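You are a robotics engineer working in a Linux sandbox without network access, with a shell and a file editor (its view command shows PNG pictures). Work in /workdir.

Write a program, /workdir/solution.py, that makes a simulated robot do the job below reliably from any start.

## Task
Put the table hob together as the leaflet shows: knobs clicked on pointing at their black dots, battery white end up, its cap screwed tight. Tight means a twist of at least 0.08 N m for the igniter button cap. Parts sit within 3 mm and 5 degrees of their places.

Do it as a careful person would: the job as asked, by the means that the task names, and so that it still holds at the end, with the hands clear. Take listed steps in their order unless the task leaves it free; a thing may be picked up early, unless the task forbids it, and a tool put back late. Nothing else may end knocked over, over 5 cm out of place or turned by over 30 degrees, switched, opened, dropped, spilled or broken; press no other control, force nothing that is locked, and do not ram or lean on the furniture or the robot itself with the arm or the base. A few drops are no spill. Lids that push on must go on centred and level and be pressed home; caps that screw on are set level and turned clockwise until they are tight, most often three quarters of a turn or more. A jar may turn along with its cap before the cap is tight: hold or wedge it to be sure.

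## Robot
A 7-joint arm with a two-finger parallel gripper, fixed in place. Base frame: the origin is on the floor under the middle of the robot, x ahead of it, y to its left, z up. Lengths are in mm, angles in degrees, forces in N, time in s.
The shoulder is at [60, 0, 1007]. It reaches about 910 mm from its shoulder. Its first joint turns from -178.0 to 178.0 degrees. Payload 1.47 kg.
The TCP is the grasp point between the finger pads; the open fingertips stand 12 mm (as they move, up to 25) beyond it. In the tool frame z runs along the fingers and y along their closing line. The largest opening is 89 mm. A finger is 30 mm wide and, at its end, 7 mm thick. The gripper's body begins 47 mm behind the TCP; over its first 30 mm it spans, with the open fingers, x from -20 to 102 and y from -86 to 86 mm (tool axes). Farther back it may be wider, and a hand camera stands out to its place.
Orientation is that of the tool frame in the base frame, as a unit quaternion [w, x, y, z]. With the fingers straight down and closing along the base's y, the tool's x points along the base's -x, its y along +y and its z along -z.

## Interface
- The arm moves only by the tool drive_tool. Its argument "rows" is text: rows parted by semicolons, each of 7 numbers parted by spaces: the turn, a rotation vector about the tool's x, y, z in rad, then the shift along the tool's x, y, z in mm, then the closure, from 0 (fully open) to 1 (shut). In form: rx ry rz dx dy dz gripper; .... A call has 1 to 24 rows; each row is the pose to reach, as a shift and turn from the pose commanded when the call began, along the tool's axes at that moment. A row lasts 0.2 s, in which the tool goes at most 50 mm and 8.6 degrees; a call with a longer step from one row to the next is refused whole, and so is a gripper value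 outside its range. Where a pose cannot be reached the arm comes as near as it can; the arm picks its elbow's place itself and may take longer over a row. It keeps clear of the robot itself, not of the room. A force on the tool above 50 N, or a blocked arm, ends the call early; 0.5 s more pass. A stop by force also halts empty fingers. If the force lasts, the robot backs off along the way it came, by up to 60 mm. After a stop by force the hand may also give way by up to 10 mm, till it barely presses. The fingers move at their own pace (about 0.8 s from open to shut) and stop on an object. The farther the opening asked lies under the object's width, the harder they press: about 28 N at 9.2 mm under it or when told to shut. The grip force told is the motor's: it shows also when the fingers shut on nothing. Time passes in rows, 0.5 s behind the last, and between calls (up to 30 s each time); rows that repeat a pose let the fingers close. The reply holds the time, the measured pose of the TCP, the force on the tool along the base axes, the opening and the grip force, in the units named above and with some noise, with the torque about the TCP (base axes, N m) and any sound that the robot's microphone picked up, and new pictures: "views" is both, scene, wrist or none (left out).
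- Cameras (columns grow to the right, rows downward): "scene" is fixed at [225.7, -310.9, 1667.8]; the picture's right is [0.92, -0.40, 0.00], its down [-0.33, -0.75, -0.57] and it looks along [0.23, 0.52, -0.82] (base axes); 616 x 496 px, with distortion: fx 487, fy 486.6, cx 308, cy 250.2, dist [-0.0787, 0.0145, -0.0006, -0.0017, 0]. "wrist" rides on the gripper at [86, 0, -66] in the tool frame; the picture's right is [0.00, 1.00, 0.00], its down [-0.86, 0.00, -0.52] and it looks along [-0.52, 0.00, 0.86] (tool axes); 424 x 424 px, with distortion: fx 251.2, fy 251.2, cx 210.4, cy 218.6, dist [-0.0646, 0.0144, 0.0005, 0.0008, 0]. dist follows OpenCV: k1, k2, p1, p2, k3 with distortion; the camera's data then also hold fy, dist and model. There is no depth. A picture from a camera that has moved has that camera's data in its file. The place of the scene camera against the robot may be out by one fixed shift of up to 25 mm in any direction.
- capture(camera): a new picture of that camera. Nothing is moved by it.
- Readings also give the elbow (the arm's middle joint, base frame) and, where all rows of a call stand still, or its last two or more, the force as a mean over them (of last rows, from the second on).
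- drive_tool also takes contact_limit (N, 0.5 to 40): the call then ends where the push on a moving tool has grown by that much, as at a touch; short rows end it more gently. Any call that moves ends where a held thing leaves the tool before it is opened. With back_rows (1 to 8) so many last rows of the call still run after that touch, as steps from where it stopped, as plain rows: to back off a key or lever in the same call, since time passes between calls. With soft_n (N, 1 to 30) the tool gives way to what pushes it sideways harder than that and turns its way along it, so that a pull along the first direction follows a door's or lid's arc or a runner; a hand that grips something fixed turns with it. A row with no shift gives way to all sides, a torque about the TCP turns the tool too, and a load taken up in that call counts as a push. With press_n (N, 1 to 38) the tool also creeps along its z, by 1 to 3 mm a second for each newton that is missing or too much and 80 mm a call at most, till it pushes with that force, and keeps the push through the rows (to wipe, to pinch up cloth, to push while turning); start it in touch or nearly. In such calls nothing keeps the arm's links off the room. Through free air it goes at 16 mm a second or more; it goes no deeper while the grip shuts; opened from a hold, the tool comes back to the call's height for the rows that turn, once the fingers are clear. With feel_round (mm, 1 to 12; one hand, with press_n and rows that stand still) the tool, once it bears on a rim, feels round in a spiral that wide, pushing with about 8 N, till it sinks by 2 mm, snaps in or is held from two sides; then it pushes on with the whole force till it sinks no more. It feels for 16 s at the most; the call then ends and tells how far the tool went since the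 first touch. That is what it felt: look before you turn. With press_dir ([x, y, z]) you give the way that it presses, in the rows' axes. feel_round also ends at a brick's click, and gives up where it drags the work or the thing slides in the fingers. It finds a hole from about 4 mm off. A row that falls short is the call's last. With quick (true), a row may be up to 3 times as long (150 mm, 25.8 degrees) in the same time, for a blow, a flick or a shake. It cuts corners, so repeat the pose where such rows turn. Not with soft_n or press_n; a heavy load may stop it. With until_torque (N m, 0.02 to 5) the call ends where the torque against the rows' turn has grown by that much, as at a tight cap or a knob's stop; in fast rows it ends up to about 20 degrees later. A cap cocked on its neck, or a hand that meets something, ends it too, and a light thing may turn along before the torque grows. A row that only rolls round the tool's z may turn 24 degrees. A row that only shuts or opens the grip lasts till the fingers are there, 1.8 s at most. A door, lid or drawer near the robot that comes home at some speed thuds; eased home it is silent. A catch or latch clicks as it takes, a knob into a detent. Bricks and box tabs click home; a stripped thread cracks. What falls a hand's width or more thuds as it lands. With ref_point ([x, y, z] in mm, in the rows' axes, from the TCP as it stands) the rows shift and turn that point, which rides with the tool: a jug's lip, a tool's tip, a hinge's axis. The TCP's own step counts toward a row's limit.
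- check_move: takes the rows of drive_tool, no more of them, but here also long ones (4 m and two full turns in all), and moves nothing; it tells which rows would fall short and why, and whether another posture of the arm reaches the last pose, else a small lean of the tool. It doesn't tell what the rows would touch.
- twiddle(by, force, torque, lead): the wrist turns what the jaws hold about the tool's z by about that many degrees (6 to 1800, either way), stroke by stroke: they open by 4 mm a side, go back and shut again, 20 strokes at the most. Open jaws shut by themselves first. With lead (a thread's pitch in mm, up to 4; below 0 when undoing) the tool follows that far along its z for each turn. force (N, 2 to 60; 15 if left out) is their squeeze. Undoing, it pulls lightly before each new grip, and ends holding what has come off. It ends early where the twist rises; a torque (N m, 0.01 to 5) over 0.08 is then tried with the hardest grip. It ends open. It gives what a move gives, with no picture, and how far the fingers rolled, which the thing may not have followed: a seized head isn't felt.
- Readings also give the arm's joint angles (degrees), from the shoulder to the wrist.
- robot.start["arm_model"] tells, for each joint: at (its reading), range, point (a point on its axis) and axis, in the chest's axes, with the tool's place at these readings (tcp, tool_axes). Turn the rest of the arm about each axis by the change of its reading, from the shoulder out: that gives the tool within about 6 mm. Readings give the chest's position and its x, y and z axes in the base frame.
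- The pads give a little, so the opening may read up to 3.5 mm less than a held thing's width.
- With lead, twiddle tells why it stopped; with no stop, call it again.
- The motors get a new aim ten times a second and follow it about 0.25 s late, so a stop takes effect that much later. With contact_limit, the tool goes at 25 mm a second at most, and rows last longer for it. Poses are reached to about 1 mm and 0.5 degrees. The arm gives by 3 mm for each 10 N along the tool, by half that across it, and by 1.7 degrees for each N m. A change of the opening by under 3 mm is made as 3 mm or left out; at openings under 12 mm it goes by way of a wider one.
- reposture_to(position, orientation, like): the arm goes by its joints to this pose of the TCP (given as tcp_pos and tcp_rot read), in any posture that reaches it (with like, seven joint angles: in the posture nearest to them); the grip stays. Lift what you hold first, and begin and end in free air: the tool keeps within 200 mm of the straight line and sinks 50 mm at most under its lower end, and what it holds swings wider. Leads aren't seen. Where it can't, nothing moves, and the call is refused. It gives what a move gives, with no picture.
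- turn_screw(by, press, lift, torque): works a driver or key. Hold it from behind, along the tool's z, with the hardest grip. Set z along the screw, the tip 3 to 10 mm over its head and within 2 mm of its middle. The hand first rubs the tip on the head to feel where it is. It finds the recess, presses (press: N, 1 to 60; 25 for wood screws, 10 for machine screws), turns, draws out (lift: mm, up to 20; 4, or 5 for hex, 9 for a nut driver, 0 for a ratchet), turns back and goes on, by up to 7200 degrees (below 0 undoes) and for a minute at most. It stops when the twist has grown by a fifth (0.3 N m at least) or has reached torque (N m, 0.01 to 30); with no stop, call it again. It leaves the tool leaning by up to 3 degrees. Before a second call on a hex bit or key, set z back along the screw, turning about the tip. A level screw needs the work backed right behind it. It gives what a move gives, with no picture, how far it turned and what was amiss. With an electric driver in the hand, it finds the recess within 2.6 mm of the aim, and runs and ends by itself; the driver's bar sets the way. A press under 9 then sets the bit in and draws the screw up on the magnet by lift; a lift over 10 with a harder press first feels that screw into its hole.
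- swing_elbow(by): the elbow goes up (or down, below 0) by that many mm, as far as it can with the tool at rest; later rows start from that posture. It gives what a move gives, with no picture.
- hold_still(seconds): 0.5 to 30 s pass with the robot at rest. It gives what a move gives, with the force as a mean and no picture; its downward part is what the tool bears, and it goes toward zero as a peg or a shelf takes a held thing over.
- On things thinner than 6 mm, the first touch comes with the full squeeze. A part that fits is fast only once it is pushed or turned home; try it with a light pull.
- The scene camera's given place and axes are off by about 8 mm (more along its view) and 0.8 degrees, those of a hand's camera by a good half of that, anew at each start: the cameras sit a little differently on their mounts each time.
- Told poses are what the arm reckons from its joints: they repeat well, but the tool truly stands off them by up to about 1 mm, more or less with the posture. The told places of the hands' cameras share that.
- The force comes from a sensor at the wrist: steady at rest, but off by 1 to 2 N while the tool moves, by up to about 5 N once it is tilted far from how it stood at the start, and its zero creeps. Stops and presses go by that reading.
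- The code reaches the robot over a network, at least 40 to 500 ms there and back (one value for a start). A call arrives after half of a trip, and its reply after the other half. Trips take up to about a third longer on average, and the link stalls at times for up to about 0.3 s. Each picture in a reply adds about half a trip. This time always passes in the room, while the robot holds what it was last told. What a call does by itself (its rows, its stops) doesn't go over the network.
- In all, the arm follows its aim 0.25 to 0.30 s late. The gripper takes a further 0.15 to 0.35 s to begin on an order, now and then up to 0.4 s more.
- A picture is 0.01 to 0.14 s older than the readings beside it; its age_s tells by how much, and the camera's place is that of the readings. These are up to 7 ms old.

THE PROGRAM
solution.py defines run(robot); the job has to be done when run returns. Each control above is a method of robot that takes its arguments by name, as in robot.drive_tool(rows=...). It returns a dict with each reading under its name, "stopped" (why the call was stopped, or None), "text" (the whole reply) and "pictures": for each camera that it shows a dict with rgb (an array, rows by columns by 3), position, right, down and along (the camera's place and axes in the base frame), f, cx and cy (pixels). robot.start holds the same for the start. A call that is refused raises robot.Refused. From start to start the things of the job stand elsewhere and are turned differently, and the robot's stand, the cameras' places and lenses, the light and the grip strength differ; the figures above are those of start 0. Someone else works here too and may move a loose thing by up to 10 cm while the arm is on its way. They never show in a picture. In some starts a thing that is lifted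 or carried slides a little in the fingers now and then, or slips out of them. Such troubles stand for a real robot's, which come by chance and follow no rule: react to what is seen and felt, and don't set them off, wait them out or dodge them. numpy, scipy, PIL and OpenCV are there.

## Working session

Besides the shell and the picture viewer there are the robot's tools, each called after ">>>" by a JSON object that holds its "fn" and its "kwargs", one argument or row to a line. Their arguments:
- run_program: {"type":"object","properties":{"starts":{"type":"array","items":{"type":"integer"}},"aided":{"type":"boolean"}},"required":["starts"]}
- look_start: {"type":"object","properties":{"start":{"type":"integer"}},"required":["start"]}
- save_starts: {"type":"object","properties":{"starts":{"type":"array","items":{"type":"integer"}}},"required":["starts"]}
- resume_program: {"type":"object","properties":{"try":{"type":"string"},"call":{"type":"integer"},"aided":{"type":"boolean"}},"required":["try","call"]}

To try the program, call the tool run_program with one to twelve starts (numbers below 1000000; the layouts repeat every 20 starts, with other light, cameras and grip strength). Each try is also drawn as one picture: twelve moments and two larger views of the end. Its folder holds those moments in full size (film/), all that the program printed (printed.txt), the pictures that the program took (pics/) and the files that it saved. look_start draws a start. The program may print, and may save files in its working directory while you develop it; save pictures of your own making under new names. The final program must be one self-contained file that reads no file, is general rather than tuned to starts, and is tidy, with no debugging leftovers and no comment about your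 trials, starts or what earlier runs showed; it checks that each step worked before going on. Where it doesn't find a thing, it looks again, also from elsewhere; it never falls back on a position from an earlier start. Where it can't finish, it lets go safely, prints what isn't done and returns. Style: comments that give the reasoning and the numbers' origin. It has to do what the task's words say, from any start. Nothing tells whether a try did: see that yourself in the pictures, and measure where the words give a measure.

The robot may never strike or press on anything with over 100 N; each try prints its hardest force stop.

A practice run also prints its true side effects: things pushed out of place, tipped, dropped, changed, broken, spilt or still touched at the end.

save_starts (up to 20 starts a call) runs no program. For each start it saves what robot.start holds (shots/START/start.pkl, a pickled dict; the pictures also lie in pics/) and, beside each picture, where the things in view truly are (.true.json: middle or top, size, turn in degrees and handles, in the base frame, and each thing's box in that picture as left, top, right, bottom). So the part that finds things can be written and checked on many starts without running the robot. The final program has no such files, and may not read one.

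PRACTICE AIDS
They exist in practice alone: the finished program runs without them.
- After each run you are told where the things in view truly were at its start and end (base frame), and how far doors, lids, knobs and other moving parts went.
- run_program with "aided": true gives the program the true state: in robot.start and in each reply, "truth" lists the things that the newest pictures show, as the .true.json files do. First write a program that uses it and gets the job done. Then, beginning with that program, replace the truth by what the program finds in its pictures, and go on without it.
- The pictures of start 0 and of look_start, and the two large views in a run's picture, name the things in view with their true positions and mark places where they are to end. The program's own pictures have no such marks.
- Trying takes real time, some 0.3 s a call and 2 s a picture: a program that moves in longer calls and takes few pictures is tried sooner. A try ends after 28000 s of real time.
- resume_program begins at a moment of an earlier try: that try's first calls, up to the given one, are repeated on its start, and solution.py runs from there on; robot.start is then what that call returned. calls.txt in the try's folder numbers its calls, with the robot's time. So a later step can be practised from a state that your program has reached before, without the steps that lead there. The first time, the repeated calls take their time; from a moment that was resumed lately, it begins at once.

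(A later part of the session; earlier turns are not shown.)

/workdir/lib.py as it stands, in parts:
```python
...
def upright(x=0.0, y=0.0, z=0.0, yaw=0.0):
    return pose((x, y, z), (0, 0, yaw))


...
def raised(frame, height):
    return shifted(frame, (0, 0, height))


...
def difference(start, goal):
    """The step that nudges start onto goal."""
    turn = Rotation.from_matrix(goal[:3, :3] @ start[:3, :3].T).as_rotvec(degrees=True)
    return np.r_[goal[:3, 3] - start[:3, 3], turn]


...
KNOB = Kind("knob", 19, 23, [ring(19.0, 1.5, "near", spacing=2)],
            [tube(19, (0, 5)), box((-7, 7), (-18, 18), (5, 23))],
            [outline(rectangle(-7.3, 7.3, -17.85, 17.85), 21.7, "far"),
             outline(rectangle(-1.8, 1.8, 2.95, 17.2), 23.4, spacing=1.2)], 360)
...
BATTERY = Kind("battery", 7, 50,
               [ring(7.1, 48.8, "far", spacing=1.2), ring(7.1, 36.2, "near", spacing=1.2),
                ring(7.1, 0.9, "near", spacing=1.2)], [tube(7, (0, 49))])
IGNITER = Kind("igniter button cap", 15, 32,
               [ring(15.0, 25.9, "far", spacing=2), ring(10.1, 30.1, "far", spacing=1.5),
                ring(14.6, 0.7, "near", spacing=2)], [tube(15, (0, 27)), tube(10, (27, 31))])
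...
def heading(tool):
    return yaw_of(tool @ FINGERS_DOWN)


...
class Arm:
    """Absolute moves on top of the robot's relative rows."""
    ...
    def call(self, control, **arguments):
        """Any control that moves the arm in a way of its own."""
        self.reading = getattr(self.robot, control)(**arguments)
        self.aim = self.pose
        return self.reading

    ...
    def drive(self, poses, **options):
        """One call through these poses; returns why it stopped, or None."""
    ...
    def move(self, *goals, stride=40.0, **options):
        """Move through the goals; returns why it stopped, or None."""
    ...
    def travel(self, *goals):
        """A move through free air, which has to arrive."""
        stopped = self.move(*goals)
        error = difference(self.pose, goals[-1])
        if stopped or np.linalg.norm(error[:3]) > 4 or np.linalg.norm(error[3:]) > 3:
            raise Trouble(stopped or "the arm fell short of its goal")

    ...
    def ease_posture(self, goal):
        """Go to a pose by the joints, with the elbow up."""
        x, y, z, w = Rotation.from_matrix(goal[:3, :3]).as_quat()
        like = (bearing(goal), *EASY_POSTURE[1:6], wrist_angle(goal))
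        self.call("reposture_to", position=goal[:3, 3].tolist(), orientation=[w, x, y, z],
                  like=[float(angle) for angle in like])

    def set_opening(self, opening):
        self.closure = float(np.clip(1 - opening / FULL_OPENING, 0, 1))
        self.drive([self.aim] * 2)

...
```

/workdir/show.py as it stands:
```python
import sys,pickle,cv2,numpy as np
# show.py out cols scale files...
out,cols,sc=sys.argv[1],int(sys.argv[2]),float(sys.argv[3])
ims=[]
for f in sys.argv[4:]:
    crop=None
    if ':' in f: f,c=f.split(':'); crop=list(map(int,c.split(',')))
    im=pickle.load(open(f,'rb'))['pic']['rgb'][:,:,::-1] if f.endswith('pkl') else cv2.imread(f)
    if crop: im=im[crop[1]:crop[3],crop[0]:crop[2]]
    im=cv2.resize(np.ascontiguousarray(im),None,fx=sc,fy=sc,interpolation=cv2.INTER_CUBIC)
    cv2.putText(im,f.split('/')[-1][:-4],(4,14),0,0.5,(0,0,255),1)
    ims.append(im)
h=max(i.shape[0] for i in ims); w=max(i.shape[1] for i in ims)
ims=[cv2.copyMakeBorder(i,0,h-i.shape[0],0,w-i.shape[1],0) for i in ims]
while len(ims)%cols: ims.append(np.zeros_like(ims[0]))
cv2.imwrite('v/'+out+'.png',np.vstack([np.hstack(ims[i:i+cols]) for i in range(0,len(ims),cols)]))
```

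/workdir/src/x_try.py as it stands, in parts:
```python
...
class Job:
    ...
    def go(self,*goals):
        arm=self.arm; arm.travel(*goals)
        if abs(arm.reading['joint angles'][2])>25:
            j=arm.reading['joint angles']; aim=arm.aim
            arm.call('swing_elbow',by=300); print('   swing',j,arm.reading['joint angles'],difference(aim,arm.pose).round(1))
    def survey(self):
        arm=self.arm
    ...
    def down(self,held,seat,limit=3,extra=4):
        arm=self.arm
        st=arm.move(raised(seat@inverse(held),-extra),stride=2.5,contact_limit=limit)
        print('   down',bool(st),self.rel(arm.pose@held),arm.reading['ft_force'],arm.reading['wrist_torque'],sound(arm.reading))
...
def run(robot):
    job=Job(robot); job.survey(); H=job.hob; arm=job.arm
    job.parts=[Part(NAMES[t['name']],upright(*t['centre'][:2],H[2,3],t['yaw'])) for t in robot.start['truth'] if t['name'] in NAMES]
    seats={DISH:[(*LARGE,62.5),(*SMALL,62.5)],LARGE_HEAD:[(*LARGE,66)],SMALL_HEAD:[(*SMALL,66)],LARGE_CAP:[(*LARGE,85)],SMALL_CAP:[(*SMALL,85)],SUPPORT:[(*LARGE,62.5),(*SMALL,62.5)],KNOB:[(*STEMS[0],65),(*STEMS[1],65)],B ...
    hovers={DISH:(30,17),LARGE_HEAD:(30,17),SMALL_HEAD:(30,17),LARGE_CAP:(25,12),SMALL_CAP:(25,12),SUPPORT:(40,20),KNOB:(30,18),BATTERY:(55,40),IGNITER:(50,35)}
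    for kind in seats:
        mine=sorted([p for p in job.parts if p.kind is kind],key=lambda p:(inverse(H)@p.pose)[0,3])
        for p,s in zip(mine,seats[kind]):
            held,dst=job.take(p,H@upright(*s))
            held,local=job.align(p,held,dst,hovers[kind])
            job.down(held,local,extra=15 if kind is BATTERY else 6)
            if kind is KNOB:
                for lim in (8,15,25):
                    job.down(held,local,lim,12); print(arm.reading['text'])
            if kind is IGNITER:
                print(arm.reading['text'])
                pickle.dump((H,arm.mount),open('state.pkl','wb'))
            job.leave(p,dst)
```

View /workdir/v/a.png

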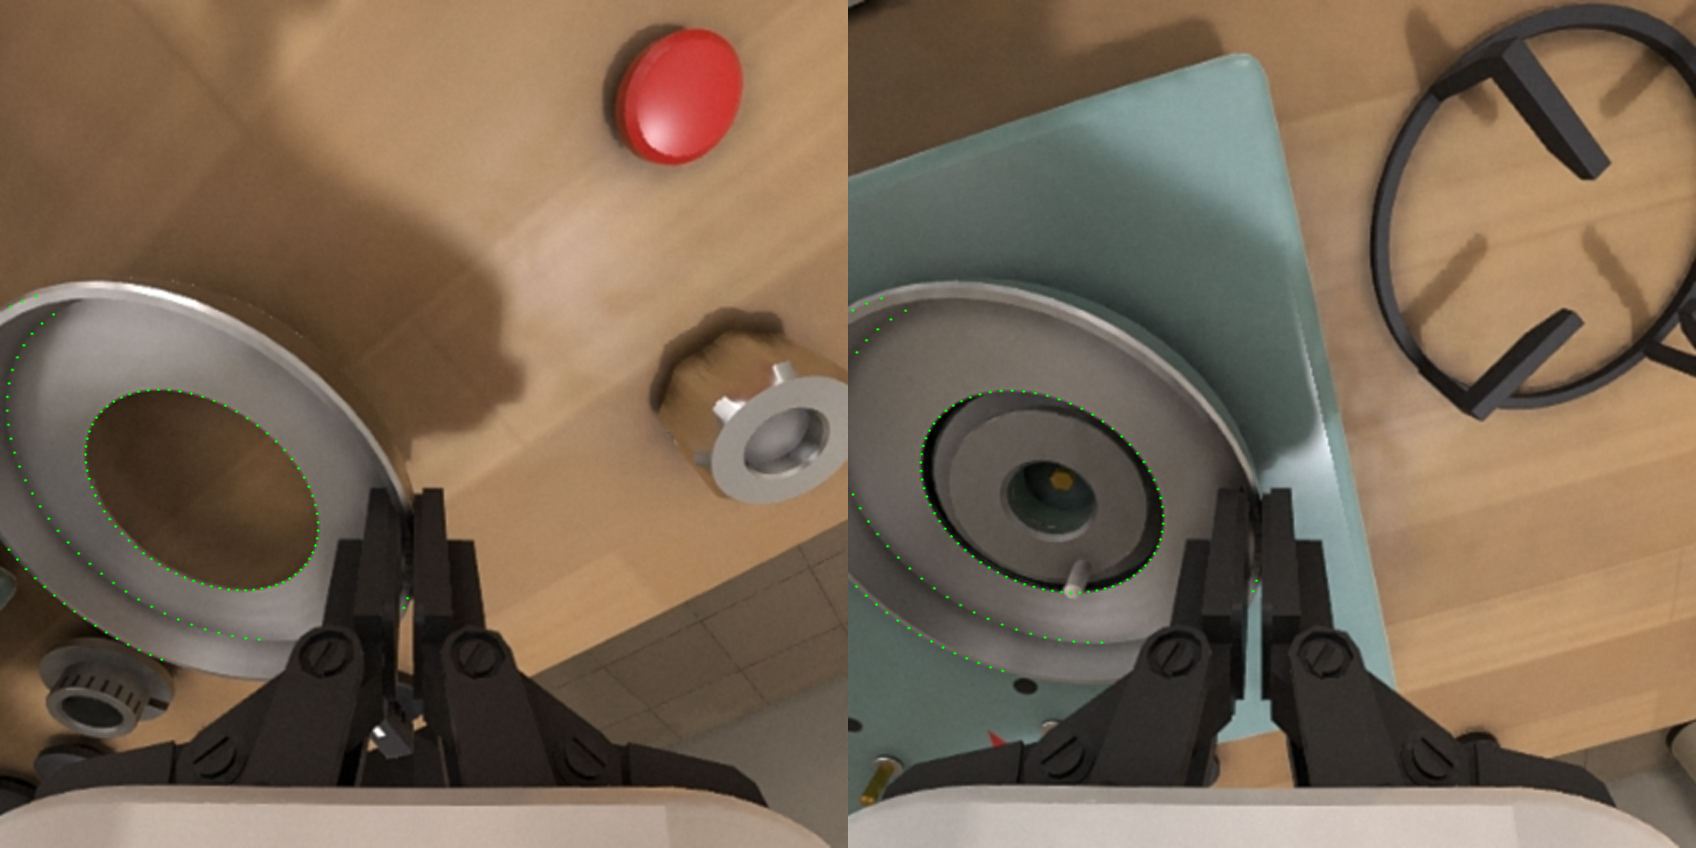

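```bash
cd /workdir; python - <<'EOF'
import re
s=open('src/x_try.py').read()
s=s.replace("""        if abs(arm.reading['joint angles'][2])>25:
            j=arm.reading['joint angles']; aim=arm.aim
            arm.call('swing_elbow',by=300); print('   swing',j,arm.reading['joint angles'],difference(aim,arm.pose).round(1))
""","""        if abs(arm.reading['joint angles'][2])>60:
            j=arm.reading['joint angles']; aim=arm.aim; t=arm.reading['time_s']
            arm.ease_posture(aim); print('   ease',j,arm.reading['joint angles'],round(arm.reading['time_s']-t,1))
""")
s=s.replace("for kind in seats:","for kind in (KNOB,BATTERY,IGNITER):")
s=s.replace("""                print(arm.reading['text'])
                pickle""","""                print(arm.reading['text'])
                print('DONE'); pickle.dump((H,arm.mount,held,arm.aim),open('state.pkl','wb')); return
                pickle""")
s=s.replace("job.down(held,local,lim,12); print(arm.reading['text'])","job.down(held,local,lim,12); print([l for l in arm.reading['text'].split('\\n') if 'click' in l or 'sound' in l],[k for k in arm.reading])")
open('src/x_try.py','w').write(s)
EOF
cat lib.py src/x_try.py > solution.py
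```

```text
(no output)
```

>>> {"fn": "run_program", "kwargs": {
  "starts": [1],
  "aided": true
}}

```text
start 1: the program ran to its end; ended at 161 s after 112 calls; force stops 0; side effects: hob button is still touched; picture: runs/011_start1/film.png
truly, at the start (base frame, mm): drip dish middle [396.0, 330.0, 747.0], turned -176.0 degrees; large burner head middle [370.0, 186.0, 753.0], turned -117.0 degrees; large burner cap middle [390.0, 77.0, 747.0], turned 176.0 degrees; pan support middle [572.0, 336.0, 767.0], turned -99.0 degrees; drip dish middle [418.0, -243.0, 747.0], turned -177.0 degrees; small burner head middle [375.0, -87.0, 753.0], turned -58.0 degrees; small burner cap middle [363.0, 1.0, 747.0], turned 172.0 degrees; pan support middle [574.0, -215.0, 767.0], turned -91.0 degrees; battery middle [329.0, 54.0, 765.0], turned 179.0 degrees; hob knob middle [295.0, 100.0, 752.0], turned 170.0 degrees; hob knob middle [298.0, -227.0, 752.0], turned 22.0 degrees; igniter button cap middle [290.0, -121.0, 756.0], turned -92.0 degrees; table hob middle [555.0, 50.0, 784.0], turned -90.0 degrees; tap knob middle [335.0, -360.0, 755.0], turned 180.0 degrees
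truly, at the end (base frame, mm): drip dish middle [396.0, 330.0, 747.0], turned -176.0 degrees; large burner head middle [370.0, 186.0, 753.0], turned -117.0 degrees; large burner cap middle [390.0, 77.0, 747.0], turned 176.0 degrees; pan support middle [572.0, 336.0, 767.0], turned -99.0 degrees; drip dish middle [418.0, -243.0, 747.0], turned -177.0 degrees; small burner head middle [375.0, -87.0, 753.0], turned -58.0 degrees; small burner cap middle [363.0, 1.0, 747.0], turned 172.0 degrees; pan support middle [574.0, -215.0, 767.0], turned -91.0 degrees; hob knob middle [475.0, 88.0, 816.0], turned -90.0 degrees; hob knob middle [475.0, 12.0, 816.0], turned -91.0 degrees; igniter button cap middle [476.0, -88.0, 832.0], turned -75.0 degrees; table hob middle [555.0, 50.0, 784.0], turned -90.0 degrees; tap knob middle [520.0, -375.0, 755.0], turned 180.0 degrees; red index cap middle [420.0, -380.0, 748.0], turned 180.0 degrees; tap knob middle [335.0, -360.0, 755.0], turned 180.0 degrees; leaflet middle [789.0, 76.0, 873.0], turned -91.0 degrees
ints allow a turn about the tool's z of", 'chest position', 'chest axes', 'heard', 'stopped in row 5', 'truth', 'pictures']
   down True (37.7,-80.3,64.9 yaw -0.0 tilt 0.4) [2.0, -1.4, -1.5] [0.2, 0.19, -0.03] {}
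[] ['stopped', 'text', 'time_s', 'tcp_pos', 'tcp_rot', 'ft_force', 'wrist_torque', 'gripper_width', 'finger_force', 'joint angles', 'elbow', "joints allow a turn about the tool's z of", 'chest position', 'chest axes', 'stopped in row 7', 'truth', 'pictures']
   after (37.8,-80.4,64.5 yaw -0.0 tilt 0.3) 0.94
battery merit 6.8 pitch 0 at (-4.4,-226.3,0.0 yaw -91.0 tilt 0.0)
   refined (-4.3,-226.0,0.0 yaw -76.0 tilt 0.0) 1.0 truth (329.0,54.0,739.4 yaw 179.0 tilt 0.0) (329.3,54.0,739.4 yaw -166.0 tilt 0.0)
   width 14.0 23.9 [0.3, 0.0, -0.1]
   force [0.3, -0.4, -0.1] 14.0
   in hand [-0.1  0.2  0.4 -0.2  0.1  0. ] 1.0
   ease [54.1, -17.7, -61.5, 127.2, -17.5, 62.3, 17.0] [-10.8, -7.8, -1.4, 127.7, 0.2, 59.9, 2.7] 2.0
   in hand [ 0.6  0.  -0.1 -0.  -0.8  0. ] 1.0
   hob local [-0.51  0.    0.    0.    0.   -0.01] 0.86
   in hand [ 0.  -0.1  0.  -0.  -0.1 -0. ] 1.0
   hob local [-0.45  0.31  0.    0.    0.   -0.01] 0.86
   down True (137.3,-80.8,41.7 yaw -105.2 tilt 0.3) [0.1, -0.2, 1.1] [0.06, 0.07, -0.01] {}
   after (137.5,-79.6,39.6 yaw -105.0 tilt 0.5) 1.0
igniter button cap merit 11.0 pitch 0 at (170.7,-265.3,0.0 yaw -2.0 tilt 0.0)
   refined (171.0,-265.2,0.0 yaw -122.0 tilt 0.0) 1.0 truth (290.0,-121.0,739.4 yaw -92.0 tilt 0.0) (290.1,-121.4,739.4 yaw 148.0 tilt 0.0)
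   width 30.0 23.9 [0.6, -0.3, 0.0]
   force [0.5, -0.6, 0.0] 30.0
   in hand [-0.2 -0.   0.6 -0.4 -0.2 -0. ] 0.93
   in hand [-0.1  0.  -0.2  0.1 -0.  -0. ] 0.8
   hob local [-0.91  0.04  0.    0.    0.   -0.01] 0.87
   in hand [ 0.   0.  -0.   0.1  0.  -0. ] 0.7
   hob local [-0.33 -0.12  0.    0.    0.   -0.02] 0.8
   down True (137.9,-80.2,76.5 yaw -104.8 tilt 0.2) [0.4, -0.1, 0.0] [0.03, 0.07, 0.0] {}
time_s: 160.5
tcp_pos: [475.7, -88.5, 850.9]
tcp_rot: [-0.001, 0.991, -0.13, -0.006]
ft_force: [0.4, -0.1, 0.0]
wrist_torque: [0.03, 0.07, 0.0]
gripper_width: 30.0
finger_force: 23.4
joint angles: [-9.6, 2.0, -2.4, 135.3, 0.1, 43.3, 2.9]
elbow: [121.9, -12.9, 1298.0]
joints allow a turn about the tool's z of: [170.0, -170.0]
chest position: [0.0, -0.1, 1007.1]
chest axes: [[1.0, 0.0, 0.0], [0.0, 1.0, 0.0], [0.0, 0.0, 1.0]]
stopped in row 13: the force on the tool changed by as much as was asked; the commanded pose now lies on the row's line, as far along as the tool got
DONE
```

```bash
cd /workdir; cut -c1-260 runs/011_start1/printed.txt | head -60;  ls runs/011_start1/*.pkl | xargs -n1 basename | tr '\n' ' '
```

```text
   ease [106.0, -24.9, -114.4, 123.0, 2.5, 50.7, -101.2] [-27.0, 11.8, 15.2, 121.9, 26.3, 55.2, -118.7] 3.4
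   ease [-88.7, -62.0, 95.5, 112.0, 39.4, 69.7, 82.1] [35.6, 17.3, -12.5, 113.7, -22.1, 61.6, 126.0] 3.2
HOB (555.3,49.6,739.4 yaw -90.0 tilt 0.0) [-0.55  1.58 -7.89 -0.02  0.17 -0.03] 0.95
knob merit 9.9 pitch 0 at (-50.3,-260.3,0.0 yaw -100.0 tilt 0.0)
   refined (-50.8,-259.8,0.0 yaw -100.6 tilt 0.0) 0.93 truth (295.0,100.0,739.4 yaw 170.0 tilt 0.0) (295.6,100.4,739.4 yaw 169.4 tilt 0.0)
   STOP stopped in row 7: the force on the tool changed by as much as was asked; the commanded pose now lies on the row's line, as far along as the tool got
   width 14.0 23.8 [0.2, 0.1, 0.2]
   force [0.2, -0.3, 0.2] 14.0
   in hand [ 0.2  0.1  0.5  1.  -0.2 -0.1] 1.0
   in hand [ 0.1 -0.   0.2  0.1  0.2  0.2] 1.0
   hob local [-0.38  0.15  0.    0.    0.   -0.01] 0.99
   in hand [0.1 0.  0.1 0.1 0.  0. ] 1.0
   hob local [-0.42  0.29  0.    0.    0.    0.  ] 0.99
   down True (-38.6,-80.4,76.2 yaw -0.2 tilt 0.1) [0.3, -0.4, 0.0] [0.04, 0.05, 0.01] {}
   down True (-38.4,-80.1,66.5 yaw -0.2 tilt 0.1) [0.0, -0.5, 1.8] [0.04, 0.07, 0.0] {}
[] ['stopped', 'text', 'time_s', 'tcp_pos', 'tcp_rot', 'ft_force', 'wrist_torque', 'gripper_width', 'finger_force', 'joint angles', 'elbow', "joints allow a turn about the tool's z of", 'chest position', 'chest axes', 'stopped in row 8', 'truth', 'pictures']
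   down True (-38.2,-80.5,65.0 yaw 0.2 tilt 0.4) [2.2, -0.7, -2.2] [0.05, 0.19, -0.06] {'heard': 'snap'}
[] ['stopped', 'text', 'time_s', 'tcp_pos', 'tcp_rot', 'ft_force', 'wrist_torque', 'gripper_width', 'finger_force', 'joint angles', 'elbow', "joints allow a turn about the tool's z of", 'chest position', 'chest axes', 'heard', 'stopped in row 6', 'truth', 'pic
   down True (-38.2,-80.5,65.0 yaw 0.1 tilt 0.5) [1.8, -0.4, -0.7] [0.13, 0.3, -0.02] {}
[] ['stopped', 'text', 'time_s', 'tcp_pos', 'tcp_rot', 'ft_force', 'wrist_torque', 'gripper_width', 'finger_force', 'joint angles', 'elbow', "joints allow a turn about the tool's z of", 'chest position', 'chest axes', 'stopped in row 7', 'truth', 'pictures']
   after (-38.2,-79.9,65.8 yaw 0.5 tilt 0.6) 0.84
knob merit 8.3 pitch 0 at (276.7,-257.2,0.0 yaw 112.0 tilt 0.0)
   refined (276.8,-256.4,0.0 yaw 112.1 tilt 0.0) 0.83 truth (298.0,-227.0,739.4 yaw 22.0 tilt 0.0) (298.8,-227.1,739.4 yaw 22.1 tilt 0.0)
   width 14.0 23.3 [-1.2, -0.2, 6.0]
   force [0.1, 0.1, 0.0] 14.0
   in hand [-0.   0.1  0.5 -1.1 -0.4  0.3] 1.0
   in hand [0.1 0.  0.2 0.2 0.2 0.2] 1.0
   hob local [-0.34 -0.02  0.    0.    0.    0.02] 0.97
   in hand [ 0.   0.1 -0.   0.2 -0.1  0.1] 1.0
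   hob local [-0.18  0.13  0.    0.    0.    0.01] 0.98
   down True (38.0,-80.5,66.4 yaw -0.2 tilt 0.2) [0.1, -0.2, 1.1] [0.03, 0.06, 0.0] {}
   down True (37.8,-80.4,66.3 yaw 0.3 tilt 0.3) [-0.4, -0.2, 2.1] [0.01, 0.08, 0.01] {}
[] ['stopped', 'text', 'time_s', 'tcp_pos', 'tcp_rot', 'ft_force', 'wrist_torque', 'gripper_width', 'finger_force', 'joint angles', 'elbow', "joints allow a turn about the tool's z of", 'chest position', 'chest axes', 'stopped in row 4', 'truth', 'pictures']
   down True (37.7,-80.4,64.9 yaw -0.0 tilt 0.3) [2.5, -1.3, -3.5] [0.26, 0.14, -0.04] {'heard': 'snap'}
[] ['stopped', 'text', 'time_s', 'tcp_pos', 'tcp_rot', 'ft_force', 'wrist_torque', 'gripper_width', 'finger_force', 'joint angles', 'elbow', "joints allow a turn about the tool's z of", 'chest position', 'chest axes', 'heard', 'stopped in row 5', 'truth', 'pic
   down True (37.7,-80.3,64.9 yaw -0.0 tilt 0.4) [2.0, -1.4, -1.5] [0.2, 0.19, -0.03] {}
[] ['stopped', 'text', 'time_s', 'tcp_pos', 'tcp_rot', 'ft_force', 'wrist_torque', 'gripper_width', 'finger_force', 'joint angles', 'elbow', "joints allow a turn about the tool's z of", 'chest position', 'chest axes', 'stopped in row 7', 'truth', 'pictures']
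   after (37.8,-80.4,64.5 yaw -0.0 tilt 0.3) 0.94
battery merit 6.8 pitch 0 at (-4.4,-226.3,0.0 yaw -91.0 tilt 0.0)
   refined (-4.3,-226.0,0.0 yaw -76.0 tilt 0.0) 1.0 truth (329.0,54.0,739.4 yaw 179.0 tilt 0.0) (329.3,54.0,739.4 yaw -166.0 tilt 0.0)
   width 14.0 23.9 [0.3, 0.0, -0.1]
   force [0.3, -0.4, -0.1] 14.0
   in hand [-0.1  0.2  0.4 -0.2  0.1  0. ] 1.0
   ease [54.1, -17.7, -61.5, 127.2, -17.5, 62.3, 17.0] [-10.8, -7.8, -1.4, 127.7, 0.2, 59.9, 2.7] 2.0
   in hand [ 0.6  0.  -0.1 -0.  -0.8  0. ] 1.0
   hob local [-0.51  0.    0.    0.    0.   -0.01] 0.86
   in hand [ 0.  -0.1  0.  -0.  -0.1 -0. ] 1.0
   hob local [-0.45  0.31  0.    0.    0.   -0.01] 0.86
   down True (137.3,-80.8,41.7 yaw -105.2 tilt 0.3) [0.1, -0.2, 1.1] [0.06, 0.07, -0.01] {}
   after (137.5,-79.6,39.6 yaw -105.0 tilt 0.5) 1.0
igniter button cap merit 11.0 pitch 0 at (170.7,-265.3,0.0 yaw -2.0 tilt 0.0)
   refined (171.0,-265.2,0.0 yaw -122.0 tilt 0.0) 1.0 truth (290.0,-121.0,739.4 yaw -92.0 tilt 0.0) (290.1,-121.4,739.4 yaw 148.0 tilt 0.0)
   width 30.0 23.9 [0.6, -0.3, 0.0]
   force [0.5, -0.6, 0.0] 30.0
   in hand [-0.2 -0.   0.6 -0.4 -0.2 -0. ] 0.93
   in hand [-0.1  0.  -0.2  0.1 -0.  -0. ] 0.8
   hob local [-0.91  0.04  0.    0.    0.   -0.01] 0.87
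   in hand [ 0.   0.  -0.   0.1  0.  -0. ] 0.7
   hob local [-0.33 -0.12  0.    0.    0.   -0.02] 0.8
   down True (137.9,-80.2,76.5 yaw -104.8 tilt 0.2) [0.4, -0.1, 0.0] [0.03, 0.07, 0.0] {}
001_survey.pkl 002_survey.pkl 003_survey.pkl 004_survey.pkl 005_survey.pkl 006_survey.pkl 007_survey.pkl 008_survey.pkl 009_survey.pkl 010_survey.pkl 011_high.pkl 012_low.pkl 013_lifted.pkl 014_hover.pkl 015_hover.pkl 016_after.pkl 017_high.pkl 018_low.pkl 019_lifted.pkl 020_hover.pkl 021_hover.pkl 022_after.pkl 023_high.pkl 024_low.pkl 025_lifted.pkl 026_hover.pkl 027_hover.pkl 028_after.pkl 029_high.pkl 030_low.pkl 031_lifted.pkl 032_hover.pkl 033_hover.pkl state.pkl 
```

```bash
cd /workdir; tail -5 runs/011_start1/calls.txt | cut -c1-200; python show.py a 4 1 runs/011_start1/0{12,15,16,24,27,28,30,33}_*.pkl
```

```text
108 155.6 s capture
109 156.5 s drive_tool
110 156.6 s capture
111 157.4 s drive_tool
112 160.5 s drive_tool
```

View /workdir/v/a.png

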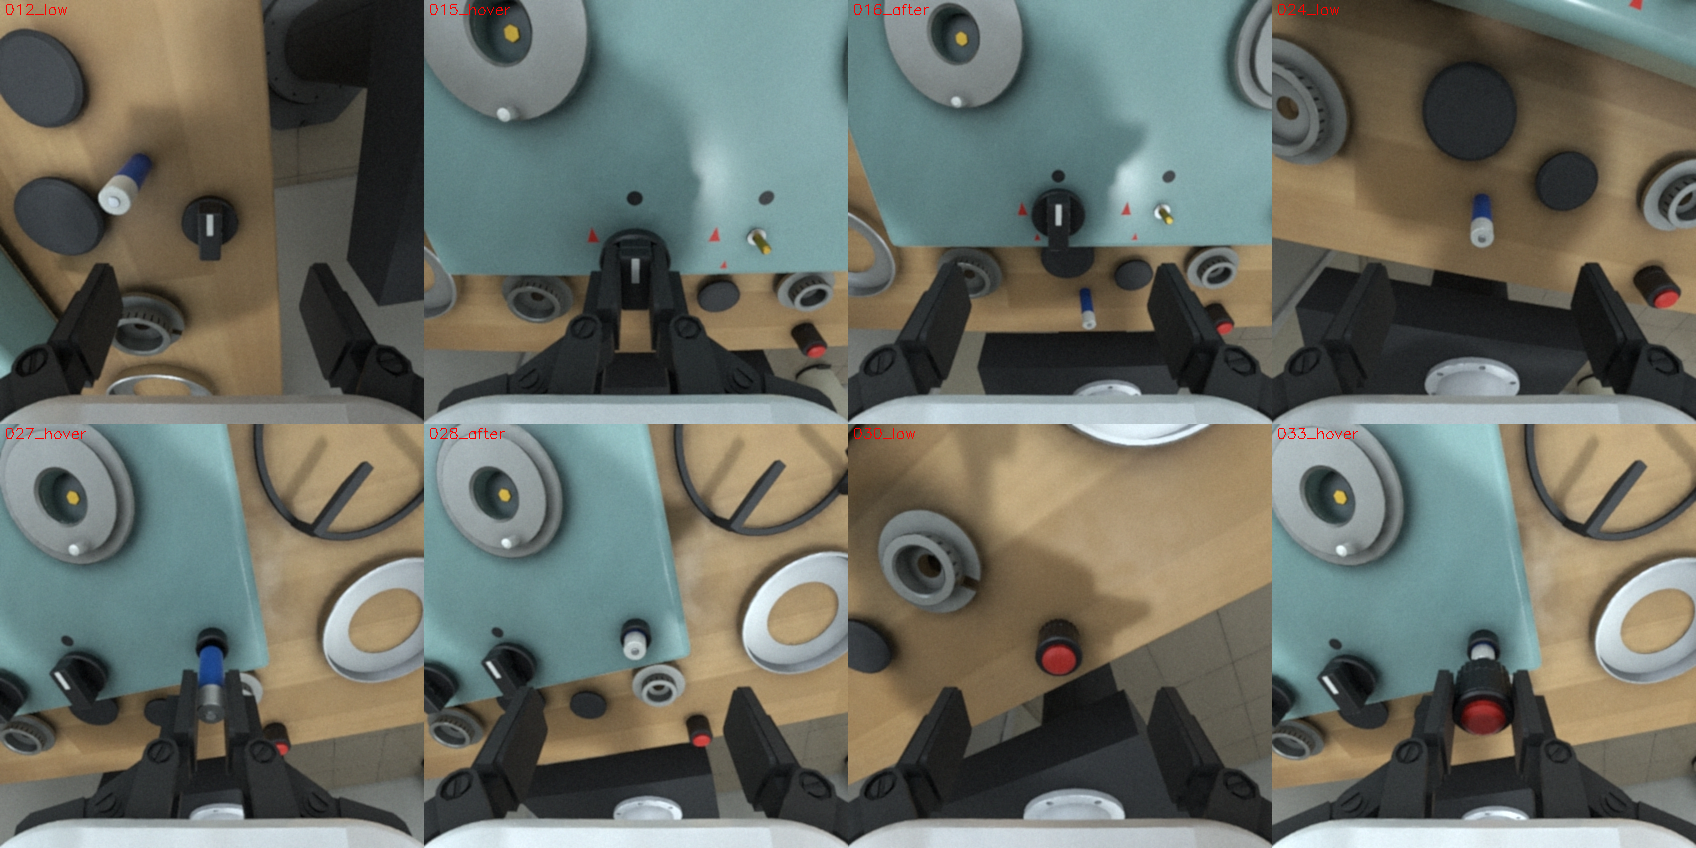

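```bash
cd /workdir; cat > src/x_cap.py <<'EOF'

def run(robot):
    arm=Arm(robot); arm.closure=1.0
    def rep(tag):
        r=arm.reading; print(tag,r['tcp_pos'],round(heading(arm.pose),1),r['ft_force'],r.get('mean force'),r['wrist_torque'],r['gripper_width'],r.get('heard'),(r['stopped'] or '')[:90])
    rep('start')
    for k in range(5):
        arm.drive([raised(arm.aim,-1)]*3); rep('down')
        if arm.reading['ft_force'][2]>8: break
    p=arm.aim
    arm.drive([p@upright(yaw=12*k) for k in range(1,13)],press_n=5,until_torque=0.15); rep('turn')
    print(arm.reading['text'])
    for k in range(2):
        arm.call('twiddle',by=360,force=20,torque=0.13,lead=2); rep('twiddle'); print(arm.reading['text'][-500:])
    arm.closure=0; arm.drive([arm.aim]*2); arm.travel(raised(arm.aim,50)); robot.capture(camera='wrist')
EOF
cat lib.py src/x_cap.py > solution.py
```

```text
(no output)
```

>>> {"fn": "resume_program", "kwargs": {
  "try": "011_start1",
  "call": 112
}}

```text
start 1: the program ran to its end; ended at 230 s after 11 calls; force stops 0; side effects: none; picture: runs/012_start1/film.png
truly, at the start (base frame, mm): drip dish middle [396.0, 330.0, 747.0], turned -176.0 degrees; large burner head middle [370.0, 186.0, 753.0], turned -117.0 degrees; large burner cap middle [390.0, 77.0, 747.0], turned 176.0 degrees; pan support middle [572.0, 336.0, 767.0], turned -99.0 degrees; drip dish middle [418.0, -243.0, 747.0], turned -177.0 degrees; small burner head middle [375.0, -87.0, 753.0], turned -58.0 degrees; small burner cap middle [363.0, 1.0, 747.0], turned 172.0 degrees; pan support middle [574.0, -215.0, 767.0], turned -91.0 degrees; battery middle [329.0, 54.0, 765.0], turned 179.0 degrees; hob knob middle [295.0, 100.0, 752.0], turned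 170.0 degrees; hob knob middle [298.0, -227.0, 752.0], turned 22.0 degrees; igniter button cap middle [290.0, -121.0, 756.0], turned -92.0 degrees; table hob middle [555.0, 50.0, 784.0], turned -90.0 degrees; tap knob middle [335.0, -360.0, 755.0], turned 180.0 degrees
truly, at the end (base frame, mm): drip dish middle [396.0, 330.0, 747.0], turned -176.0 degrees; large burner head middle [370.0, 186.0, 753.0], turned -117.0 degrees; large burner cap middle [390.0, 77.0, 747.0], turned 176.0 degrees; pan support middle [572.0, 336.0, 767.0], turned -99.0 degrees; drip dish middle [418.0, -243.0, 747.0], turned -177.0 degrees; small burner head middle [375.0, -87.0, 753.0], turned -58.0 degrees; small burner cap middle [363.0, 1.0, 747.0], turned 172.0 degrees; pan support middle [574.0, -215.0, 767.0], turned -91.0 degrees; hob knob middle [475.0, 88.0, 816.0], turned -90.0 degrees; hob knob middle [475.0, 12.0, 816.0], turned -90.0 degrees; igniter button cap middle [475.0, -88.0, 822.0], turned 139.0 degrees; table hob middle [555.0, 50.0, 784.0], turned -90.0 degrees; tap knob middle [520.0, -375.0, 755.0], turned 180.0 degrees; red index cap middle [420.0, -380.0, 748.0], turned 180.0 degrees; tap knob middle [335.0, -360.0, 755.0], turned 180.0 degrees; leaflet middle [789.0, 76.0, 873.0], turned -91.0 degrees
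start [475.7, -88.6, 851.0] 165.1 [0.4, -0.1, 0.0] None [0.03, 0.07, 0.0] 30.0 None stopped in row 13: the force on the tool changed by as much as was asked; the commanded po
down [476.0, -88.6, 850.1] 165.1 [0.4, -0.1, 0.0] [0.47, -0.28, -0.04] [0.03, 0.06, 0.0] 30.0 None 
down [476.1, -88.7, 848.9] 165.1 [0.3, -0.3, -0.1] [0.35, -0.27, -0.02] [0.06, 0.05, 0.0] 30.0 None 
down [475.7, -88.5, 847.7] 165.1 [0.2, 0.0, 0.0] [0.34, -0.09, -0.02] [0.01, 0.04, 0.0] 30.0 None 
down [475.5, -88.3, 847.0] 165.1 [0.2, -0.2, -0.3] [0.35, -0.05, -0.19] [0.04, 0.03, 0.0] 30.0 None 
down [475.6, -88.5, 846.0] 165.1 [0.0, 0.1, 0.2] [0.21, 0.1, 0.14] [0.03, 0.04, 0.01] 30.0 None 
turn [474.8, -88.4, 845.0] 20.8 [-1.6, 0.1, 4.4] None [0.03, 0.11, 0.02] 30.0 None 
time_s: 169.5
tcp_pos: [474.8, -88.4, 845.0]
tcp_rot: [-0.003, -0.181, 0.984, 0.0]
ft_force: [-1.6, 0.1, 4.4]
wrist_torque: [0.03, 0.11, 0.02]
gripper_width: 30.0
finger_force: 23.6
joint angles: [-5.3, 2.4, -6.8, 136.1, 0.4, 41.7, 146.9]
elbow: [123.9, -12.0, 1298.0]
joints allow a turn about the tool's z of: [20.0, -320.0]
chest position: [-0.1, -0.1, 1007.1]
chest axes: [[1.0, 0.0, 0.0001], [0.0, 1.0, 0.0], [-0.0001, 0.0, 1.0]]
twiddle [475.1, -88.2, 843.2] 20.7 [0.6, -0.1, 0.2] [0.46, -0.1, 0.24] [0.01, 0.08, 0.0] 45.2 None 
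time_s: 198.1
tcp_pos: [475.1, -88.2, 843.2]
tcp_rot: [0.0, -0.18, 0.984, 0.0]
ft_force: [0.6, -0.1, 0.2]
mean force: [0.46, -0.1, 0.24]
wrist_torque: [0.01, 0.08, 0.0]
gripper_width: 45.2
finger_force: 0.1
joint angles: [-3.9, 2.5, -8.2, 136.5, 0.5, 41.1, 146.9]
elbow: [123.8, -12.0, 1297.1]
chest position: [0.0, -0.1, 1007.1]
chest axes: [[1.0, 0.0, 0.0], [0.0, 1.0, 0.0], [0.0, 0.0, 1.0]]
fingers rolled: 360.0
strokes: 3
twiddle [474.8, -88.3, 841.2] 20.5 [0.5, -0.1, -0.1] [0.39, -0.15, 0.05] [0.02, 0.07, 0.01] 45.2 None 
time_s: 227.0
tcp_pos: [474.8, -88.3, 841.2]
tcp_rot: [0.004, -0.178, 0.984, -0.001]
ft_force: [0.5, -0.1, -0.1]
mean force: [0.39, -0.15, 0.05]
wrist_torque: [0.02, 0.07, 0.01]
gripper_width: 45.2
finger_force: 0.0
joint angles: [-3.0, 2.4, -9.0, 137.1, 0.7, 40.0, 146.9]
elbow: [124.0, -11.9, 1298.1]
chest position: [0.0, -0.1, 1007.1]
chest axes: [[1.0, 0.0, 0.0], [0.0, 1.0, 0.0], [0.0, 0.0, 1.0]]
fingers rolled: 360.0
strokes: 3
```

```bash
cd /workdir; cat > src/x_cap.py <<'EOF'

def run(robot):
    arm=Arm(robot); arm.closure=1.0
    def rep(tag):
        r=arm.reading; print(tag,r['tcp_pos'],round(heading(arm.pose),1),r['ft_force'],r.get('mean force'),r['wrist_torque'],r['gripper_width'],r.get('heard'),(r['stopped'] or '')[:90])
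    rep('start')
    arm.move(raised(arm.aim,-10),stride=2.5,contact_limit=6); rep('down')
    for n in range(5):
        arm.set_opening(42)
        w=arm.reading['joint angles'][6]
        arm.drive([arm.aim@upright(yaw=(-140-w)*k/15) for k in range(1,16)])
        arm.set_opening(0); rep('regrip')
        for k in range(3):
            p=arm.aim
            st=arm.drive([p@upright(yaw=6*k) for k in range(1,16)],press_n=5,until_torque=0.12); rep('turn')
            if st: break
        if st: print(arm.reading['text']); break
    arm.closure=0; arm.drive([arm.aim]*2); arm.travel(raised(arm.aim,50)); robot.capture(camera='wrist')
EOF
cat lib.py src/x_cap.py > solution.py
```

```text
(no output)
```

>>> {"fn": "resume_program", "kwargs": {
  "try": "011_start1",
  "call": 112
}}

```text
start 1: the program ran to its end; ended at 236 s after 28 calls; force stops 0; side effects: none; picture: runs/013_start1/film.png
truly, at the start (base frame, mm): drip dish middle [396.0, 330.0, 747.0], turned -176.0 degrees; large burner head middle [370.0, 186.0, 753.0], turned -117.0 degrees; large burner cap middle [390.0, 77.0, 747.0], turned 176.0 degrees; pan support middle [572.0, 336.0, 767.0], turned -99.0 degrees; drip dish middle [418.0, -243.0, 747.0], turned -177.0 degrees; small burner head middle [375.0, -87.0, 753.0], turned -58.0 degrees; small burner cap middle [363.0, 1.0, 747.0], turned 172.0 degrees; pan support middle [574.0, -215.0, 767.0], turned -91.0 degrees; battery middle [329.0, 54.0, 765.0], turned 179.0 degrees; hob knob middle [295.0, 100.0, 752.0], turned 170.0 degrees; hob knob middle [298.0, -227.0, 752.0], turned 22.0 degrees; igniter button cap middle [290.0, -121.0, 756.0], turned -92.0 degrees; table hob middle [555.0, 50.0, 784.0], turned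 -90.0 degrees; tap knob middle [335.0, -360.0, 755.0], turned 180.0 degrees
truly, at the end (base frame, mm): drip dish middle [396.0, 330.0, 747.0], turned -176.0 degrees; large burner head middle [370.0, 186.0, 753.0], turned -117.0 degrees; large burner cap middle [390.0, 77.0, 747.0], turned 176.0 degrees; pan support middle [572.0, 336.0, 767.0], turned -99.0 degrees; drip dish middle [418.0, -243.0, 747.0], turned -177.0 degrees; small burner head middle [375.0, -87.0, 753.0], turned -58.0 degrees; small burner cap middle [363.0, 1.0, 747.0], turned 172.0 degrees; pan support middle [574.0, -215.0, 767.0], turned -91.0 degrees; hob knob middle [475.0, 88.0, 816.0], turned -90.0 degrees; hob knob middle [475.0, 12.0, 816.0], turned -90.0 degrees; igniter button cap middle [475.0, -88.0, 821.0], turned -63.0 degrees; table hob middle [555.0, 50.0, 784.0], turned -90.0 degrees; tap knob middle [520.0, -375.0, 755.0], turned 180.0 degrees; red index cap middle [420.0, -380.0, 748.0], turned 180.0 degrees; tap knob middle [335.0, -360.0, 755.0], turned 180.0 degrees; leaflet middle [789.0, 76.0, 873.0], turned -91.0 degrees
start [475.7, -88.6, 851.0] 165.1 [0.4, -0.1, 0.0] None [0.03, 0.07, 0.0] 30.0 None stopped in row 13: the force on the tool changed by as much as was asked; the commanded po
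down [475.3, -88.3, 846.0] 165.1 [0.4, -0.1, 0.3] None [0.0, 0.09, 0.02] 30.0 None stopped in row 5: the force on the tool changed by as much as was asked; the commanded pos
regrip [475.6, -88.7, 845.9] -52.5 [0.0, 0.0, 0.2] [0.25, -0.15, 0.17] [0.06, 0.02, 0.02] 29.6 None 
turn [474.8, -88.5, 845.3] -142.4 [-4.7, -0.3, 5.5] None [0.03, 0.1, 0.01] 29.6 None 
turn [475.0, -87.8, 844.9] 127.6 [-3.9, 1.0, 5.6] None [0.05, 0.06, 0.02] 29.6 None 
turn [475.4, -88.1, 844.5] 37.4 [-1.4, 0.0, 4.7] None [0.02, 0.15, 0.02] 29.6 None 
regrip [475.3, -88.3, 842.0] -52.1 [0.4, -0.4, -0.1] [0.22, -0.36, 0.14] [-0.01, 0.12, 0.02] 29.6 None 
turn [474.9, -88.3, 841.5] -142.3 [-1.8, 0.2, 4.8] None [0.06, 0.11, 0.01] 29.6 None 
turn [475.0, -88.3, 840.9] 127.7 [-3.8, 1.0, 5.9] None [0.03, 0.1, 0.02] 29.6 None 
turn [475.2, -88.3, 840.4] 37.7 [-2.0, -0.2, 4.6] None [0.06, 0.1, 0.01] 29.6 None 
regrip [475.2, -88.4, 838.4] -52.5 [0.8, 0.3, 0.1] [0.66, 0.06, 0.08] [0.03, 0.04, 0.0] 29.6 None 
turn [474.8, -88.4, 838.0] -142.7 [-1.2, 0.5, 4.2] None [0.01, 0.12, 0.02] 29.6 None 
turn [475.0, -88.2, 837.4] 127.1 [-1.6, 0.0, 4.7] None [0.26, 0.01, 0.02] 29.6 None 
turn [475.1, -88.1, 836.9] 37.3 [-1.2, 0.3, 4.5] None [0.03, 0.12, 0.02] 29.6 None 
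regrip [475.3, -88.5, 834.8] -52.7 [0.0, -0.3, 0.3] [0.28, -0.22, 0.36] [0.02, 0.07, -0.01] 29.6 None 
turn [475.1, -88.4, 834.2] -142.7 [-3.0, 0.1, 6.7] None [0.07, 0.15, 0.02] 29.6 None 
turn [475.2, -88.3, 833.7] 127.3 [-3.1, 0.0, 6.6] None [0.16, 0.09, 0.01] 29.6 None 
turn [475.2, -88.3, 833.3] 44.7 [0.2, -0.1, 0.3] None [0.04, 0.08, -0.1] 29.6 None stopped in row 15: the torque grew by the amount asked; the commanded pose is now the meas
time_s: 233.4
tcp_pos: [475.2, -88.3, 833.3]
tcp_rot: [-0.002, -0.38, 0.925, 0.001]
ft_force: [0.2, -0.1, 0.3]
wrist_torque: [0.04, 0.08, -0.1]
gripper_width: 29.6
finger_force: 24.8
joint angles: [-0.8, 3.9, -11.2, 136.8, 1.3, 39.6, 122.3]
elbow: [131.1, -10.9, 1296.0]
joints allow a turn about the tool's z of: [50.0, -300.0]
chest position: [0.0, -0.1, 1007.1]
chest axes: [[1.0, 0.0, 0.0], [0.0, 1.0, 0.0], [0.0, 0.0, 1.0]]
stopped in row 15: the torque grew by the amount asked; the commanded pose is now the measured one
```

```bash
cd /workdir; tail -8 runs/013_start1/calls.txt; cat > src/x_cap.py <<'EOF'

def run(robot):
    arm=Arm(robot); arm.closure=1.0
    def rep(tag):
        r=arm.reading; print(tag,r['tcp_pos'],round(heading(arm.pose),1),r['ft_force'],r['wrist_torque'],r['gripper_width'],r.get('heard'),(r['stopped'] or '')[:90],[(t['yaw']) for t in r['truth'] if t['name'].startswith('igni')])
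    rep('start')
    for k in range(14):
        arm.drive([arm.aim@upright(yaw=3)]*3,views='scene'); rep('t')
        if arm.reading.get('heard'): break
EOF
cat lib.py src/x_cap.py > solution.py
```

```text
133 220.5 s drive_tool
134 222.2 s drive_tool
135 225.9 s drive_tool
136 229.5 s drive_tool
137 233.4 s drive_tool
138 235.2 s drive_tool
139 236.2 s drive_tool
140 236.3 s capture
```

>>> {"fn": "resume_program", "kwargs": {
  "try": "013_start1",
  "call": 137,
  "aided": true
}}

```text
start 1: the program ran to its end; ended at 251 s after 14 calls; force stops 0; side effects: hob button is still touched; picture: runs/014_start1/film.png
truly, at the start (base frame, mm): drip dish middle [396.0, 330.0, 747.0], turned -176.0 degrees; large burner head middle [370.0, 186.0, 753.0], turned -117.0 degrees; large burner cap middle [390.0, 77.0, 747.0], turned 176.0 degrees; pan support middle [572.0, 336.0, 767.0], turned -99.0 degrees; drip dish middle [418.0, -243.0, 747.0], turned -177.0 degrees; small burner head middle [375.0, -87.0, 753.0], turned -58.0 degrees; small burner cap middle [363.0, 1.0, 747.0], turned 172.0 degrees; pan support middle [574.0, -215.0, 767.0], turned -91.0 degrees; battery middle [329.0, 54.0, 765.0], turned 179.0 degrees; hob knob middle [295.0, 100.0, 752.0], turned 170.0 degrees; hob knob middle [298.0, -227.0, 752.0], turned 22.0 degrees; igniter button cap middle [290.0, -121.0, 756.0], turned -92.0 degrees; table hob middle [555.0, 50.0, 784.0], turned -90.0 degrees; tap knob middle [335.0, -360.0, 755.0], turned 180.0 degrees
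truly, at the end (base frame, mm): drip dish middle [396.0, 330.0, 747.0], turned -176.0 degrees; large burner head middle [370.0, 186.0, 753.0], turned -117.0 degrees; large burner cap middle [390.0, 77.0, 747.0], turned 176.0 degrees; pan support middle [572.0, 336.0, 767.0], turned -99.0 degrees; drip dish middle [418.0, -243.0, 747.0], turned -177.0 degrees; small burner head middle [375.0, -87.0, 753.0], turned -58.0 degrees; small burner cap middle [363.0, 1.0, 747.0], turned 172.0 degrees; pan support middle [574.0, -215.0, 767.0], turned -91.0 degrees; hob knob middle [475.0, 88.0, 816.0], turned -90.0 degrees; hob knob middle [475.0, 12.0, 816.0], turned -90.0 degrees; igniter button cap middle [475.0, -88.0, 821.0], turned -75.0 degrees; table hob middle [555.0, 50.0, 784.0], turned -90.0 degrees; tap knob middle [520.0, -375.0, 755.0], turned 180.0 degrees; red index cap middle [420.0, -380.0, 748.0], turned 180.0 degrees; tap knob middle [335.0, -360.0, 755.0], turned 180.0 degrees; leaflet middle [789.0, 76.0, 873.0], turned -91.0 degrees
start [475.0, -88.4, 833.2] 44.7 [0.2, -0.1, 0.3] [0.04, 0.08, -0.1] 29.6 None stopped in row 15: the torque grew by the amount asked; the commanded pose is now the meas [-63.0]
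t [475.0, -88.4, 833.2] 42.2 [0.5, -0.2, 0.0] [0.03, 0.08, 0.09] 29.6 None  [-66.0]
t [475.0, -88.4, 833.2] 38.9 [0.8, -0.2, 0.2] [0.08, 0.09, 0.05] 29.6 None  [-69.0]
t [475.0, -88.4, 833.2] 35.9 [0.5, -0.3, 0.0] [0.1, 0.06, 0.1] 29.6 None  [-72.0]
t [475.1, -88.3, 833.2] 33.0 [0.7, -0.6, 0.1] [0.16, 0.02, 0.07] 29.6 None  [-74.0]
t [475.3, -88.2, 833.1] 30.5 [0.7, -0.5, 0.5] [0.0, 0.04, 0.37] 29.6 None  [-75.0]
t [475.8, -88.0, 833.1] 27.9 [1.1, 0.0, 0.3] [0.0, -0.03, 0.51] 29.1 None  [-75.0]
t [475.1, -88.2, 833.1] 24.6 [-0.4, 0.3, 0.8] [0.0, 0.04, 0.39] 29.6 None  [-75.0]
t [475.5, -88.0, 833.1] 21.7 [2.6, -0.3, 0.3] [0.1, 0.08, 0.33] 29.6 None  [-75.0]
t [474.9, -88.3, 833.1] 18.6 [-0.8, -0.4, 0.7] [0.0, 0.05, 0.27] 30.0 None  [-75.0]
t [475.4, -88.1, 833.1] 15.4 [2.3, 0.1, 0.2] [0.03, 0.09, 0.28] 30.0 None  [-75.0]
t [474.7, -88.4, 833.2] 12.1 [-1.6, -0.4, 0.7] [-0.03, 0.01, 0.27] 30.0 None  [-75.0]
t [475.4, -88.3, 833.2] 9.3 [2.5, -0.3, 0.4] [0.07, 0.06, 0.23] 29.6 None  [-75.0]
t [474.9, -88.3, 833.2] 6.2 [-1.0, -0.2, 0.6] [-0.07, 0.03, 0.16] 29.6 None  [-75.0]
t [475.4, -88.3, 833.2] 3.3 [0.3, -0.6, 0.4] [0.03, 0.04, 0.32] 29.1 None  [-75.0]
```

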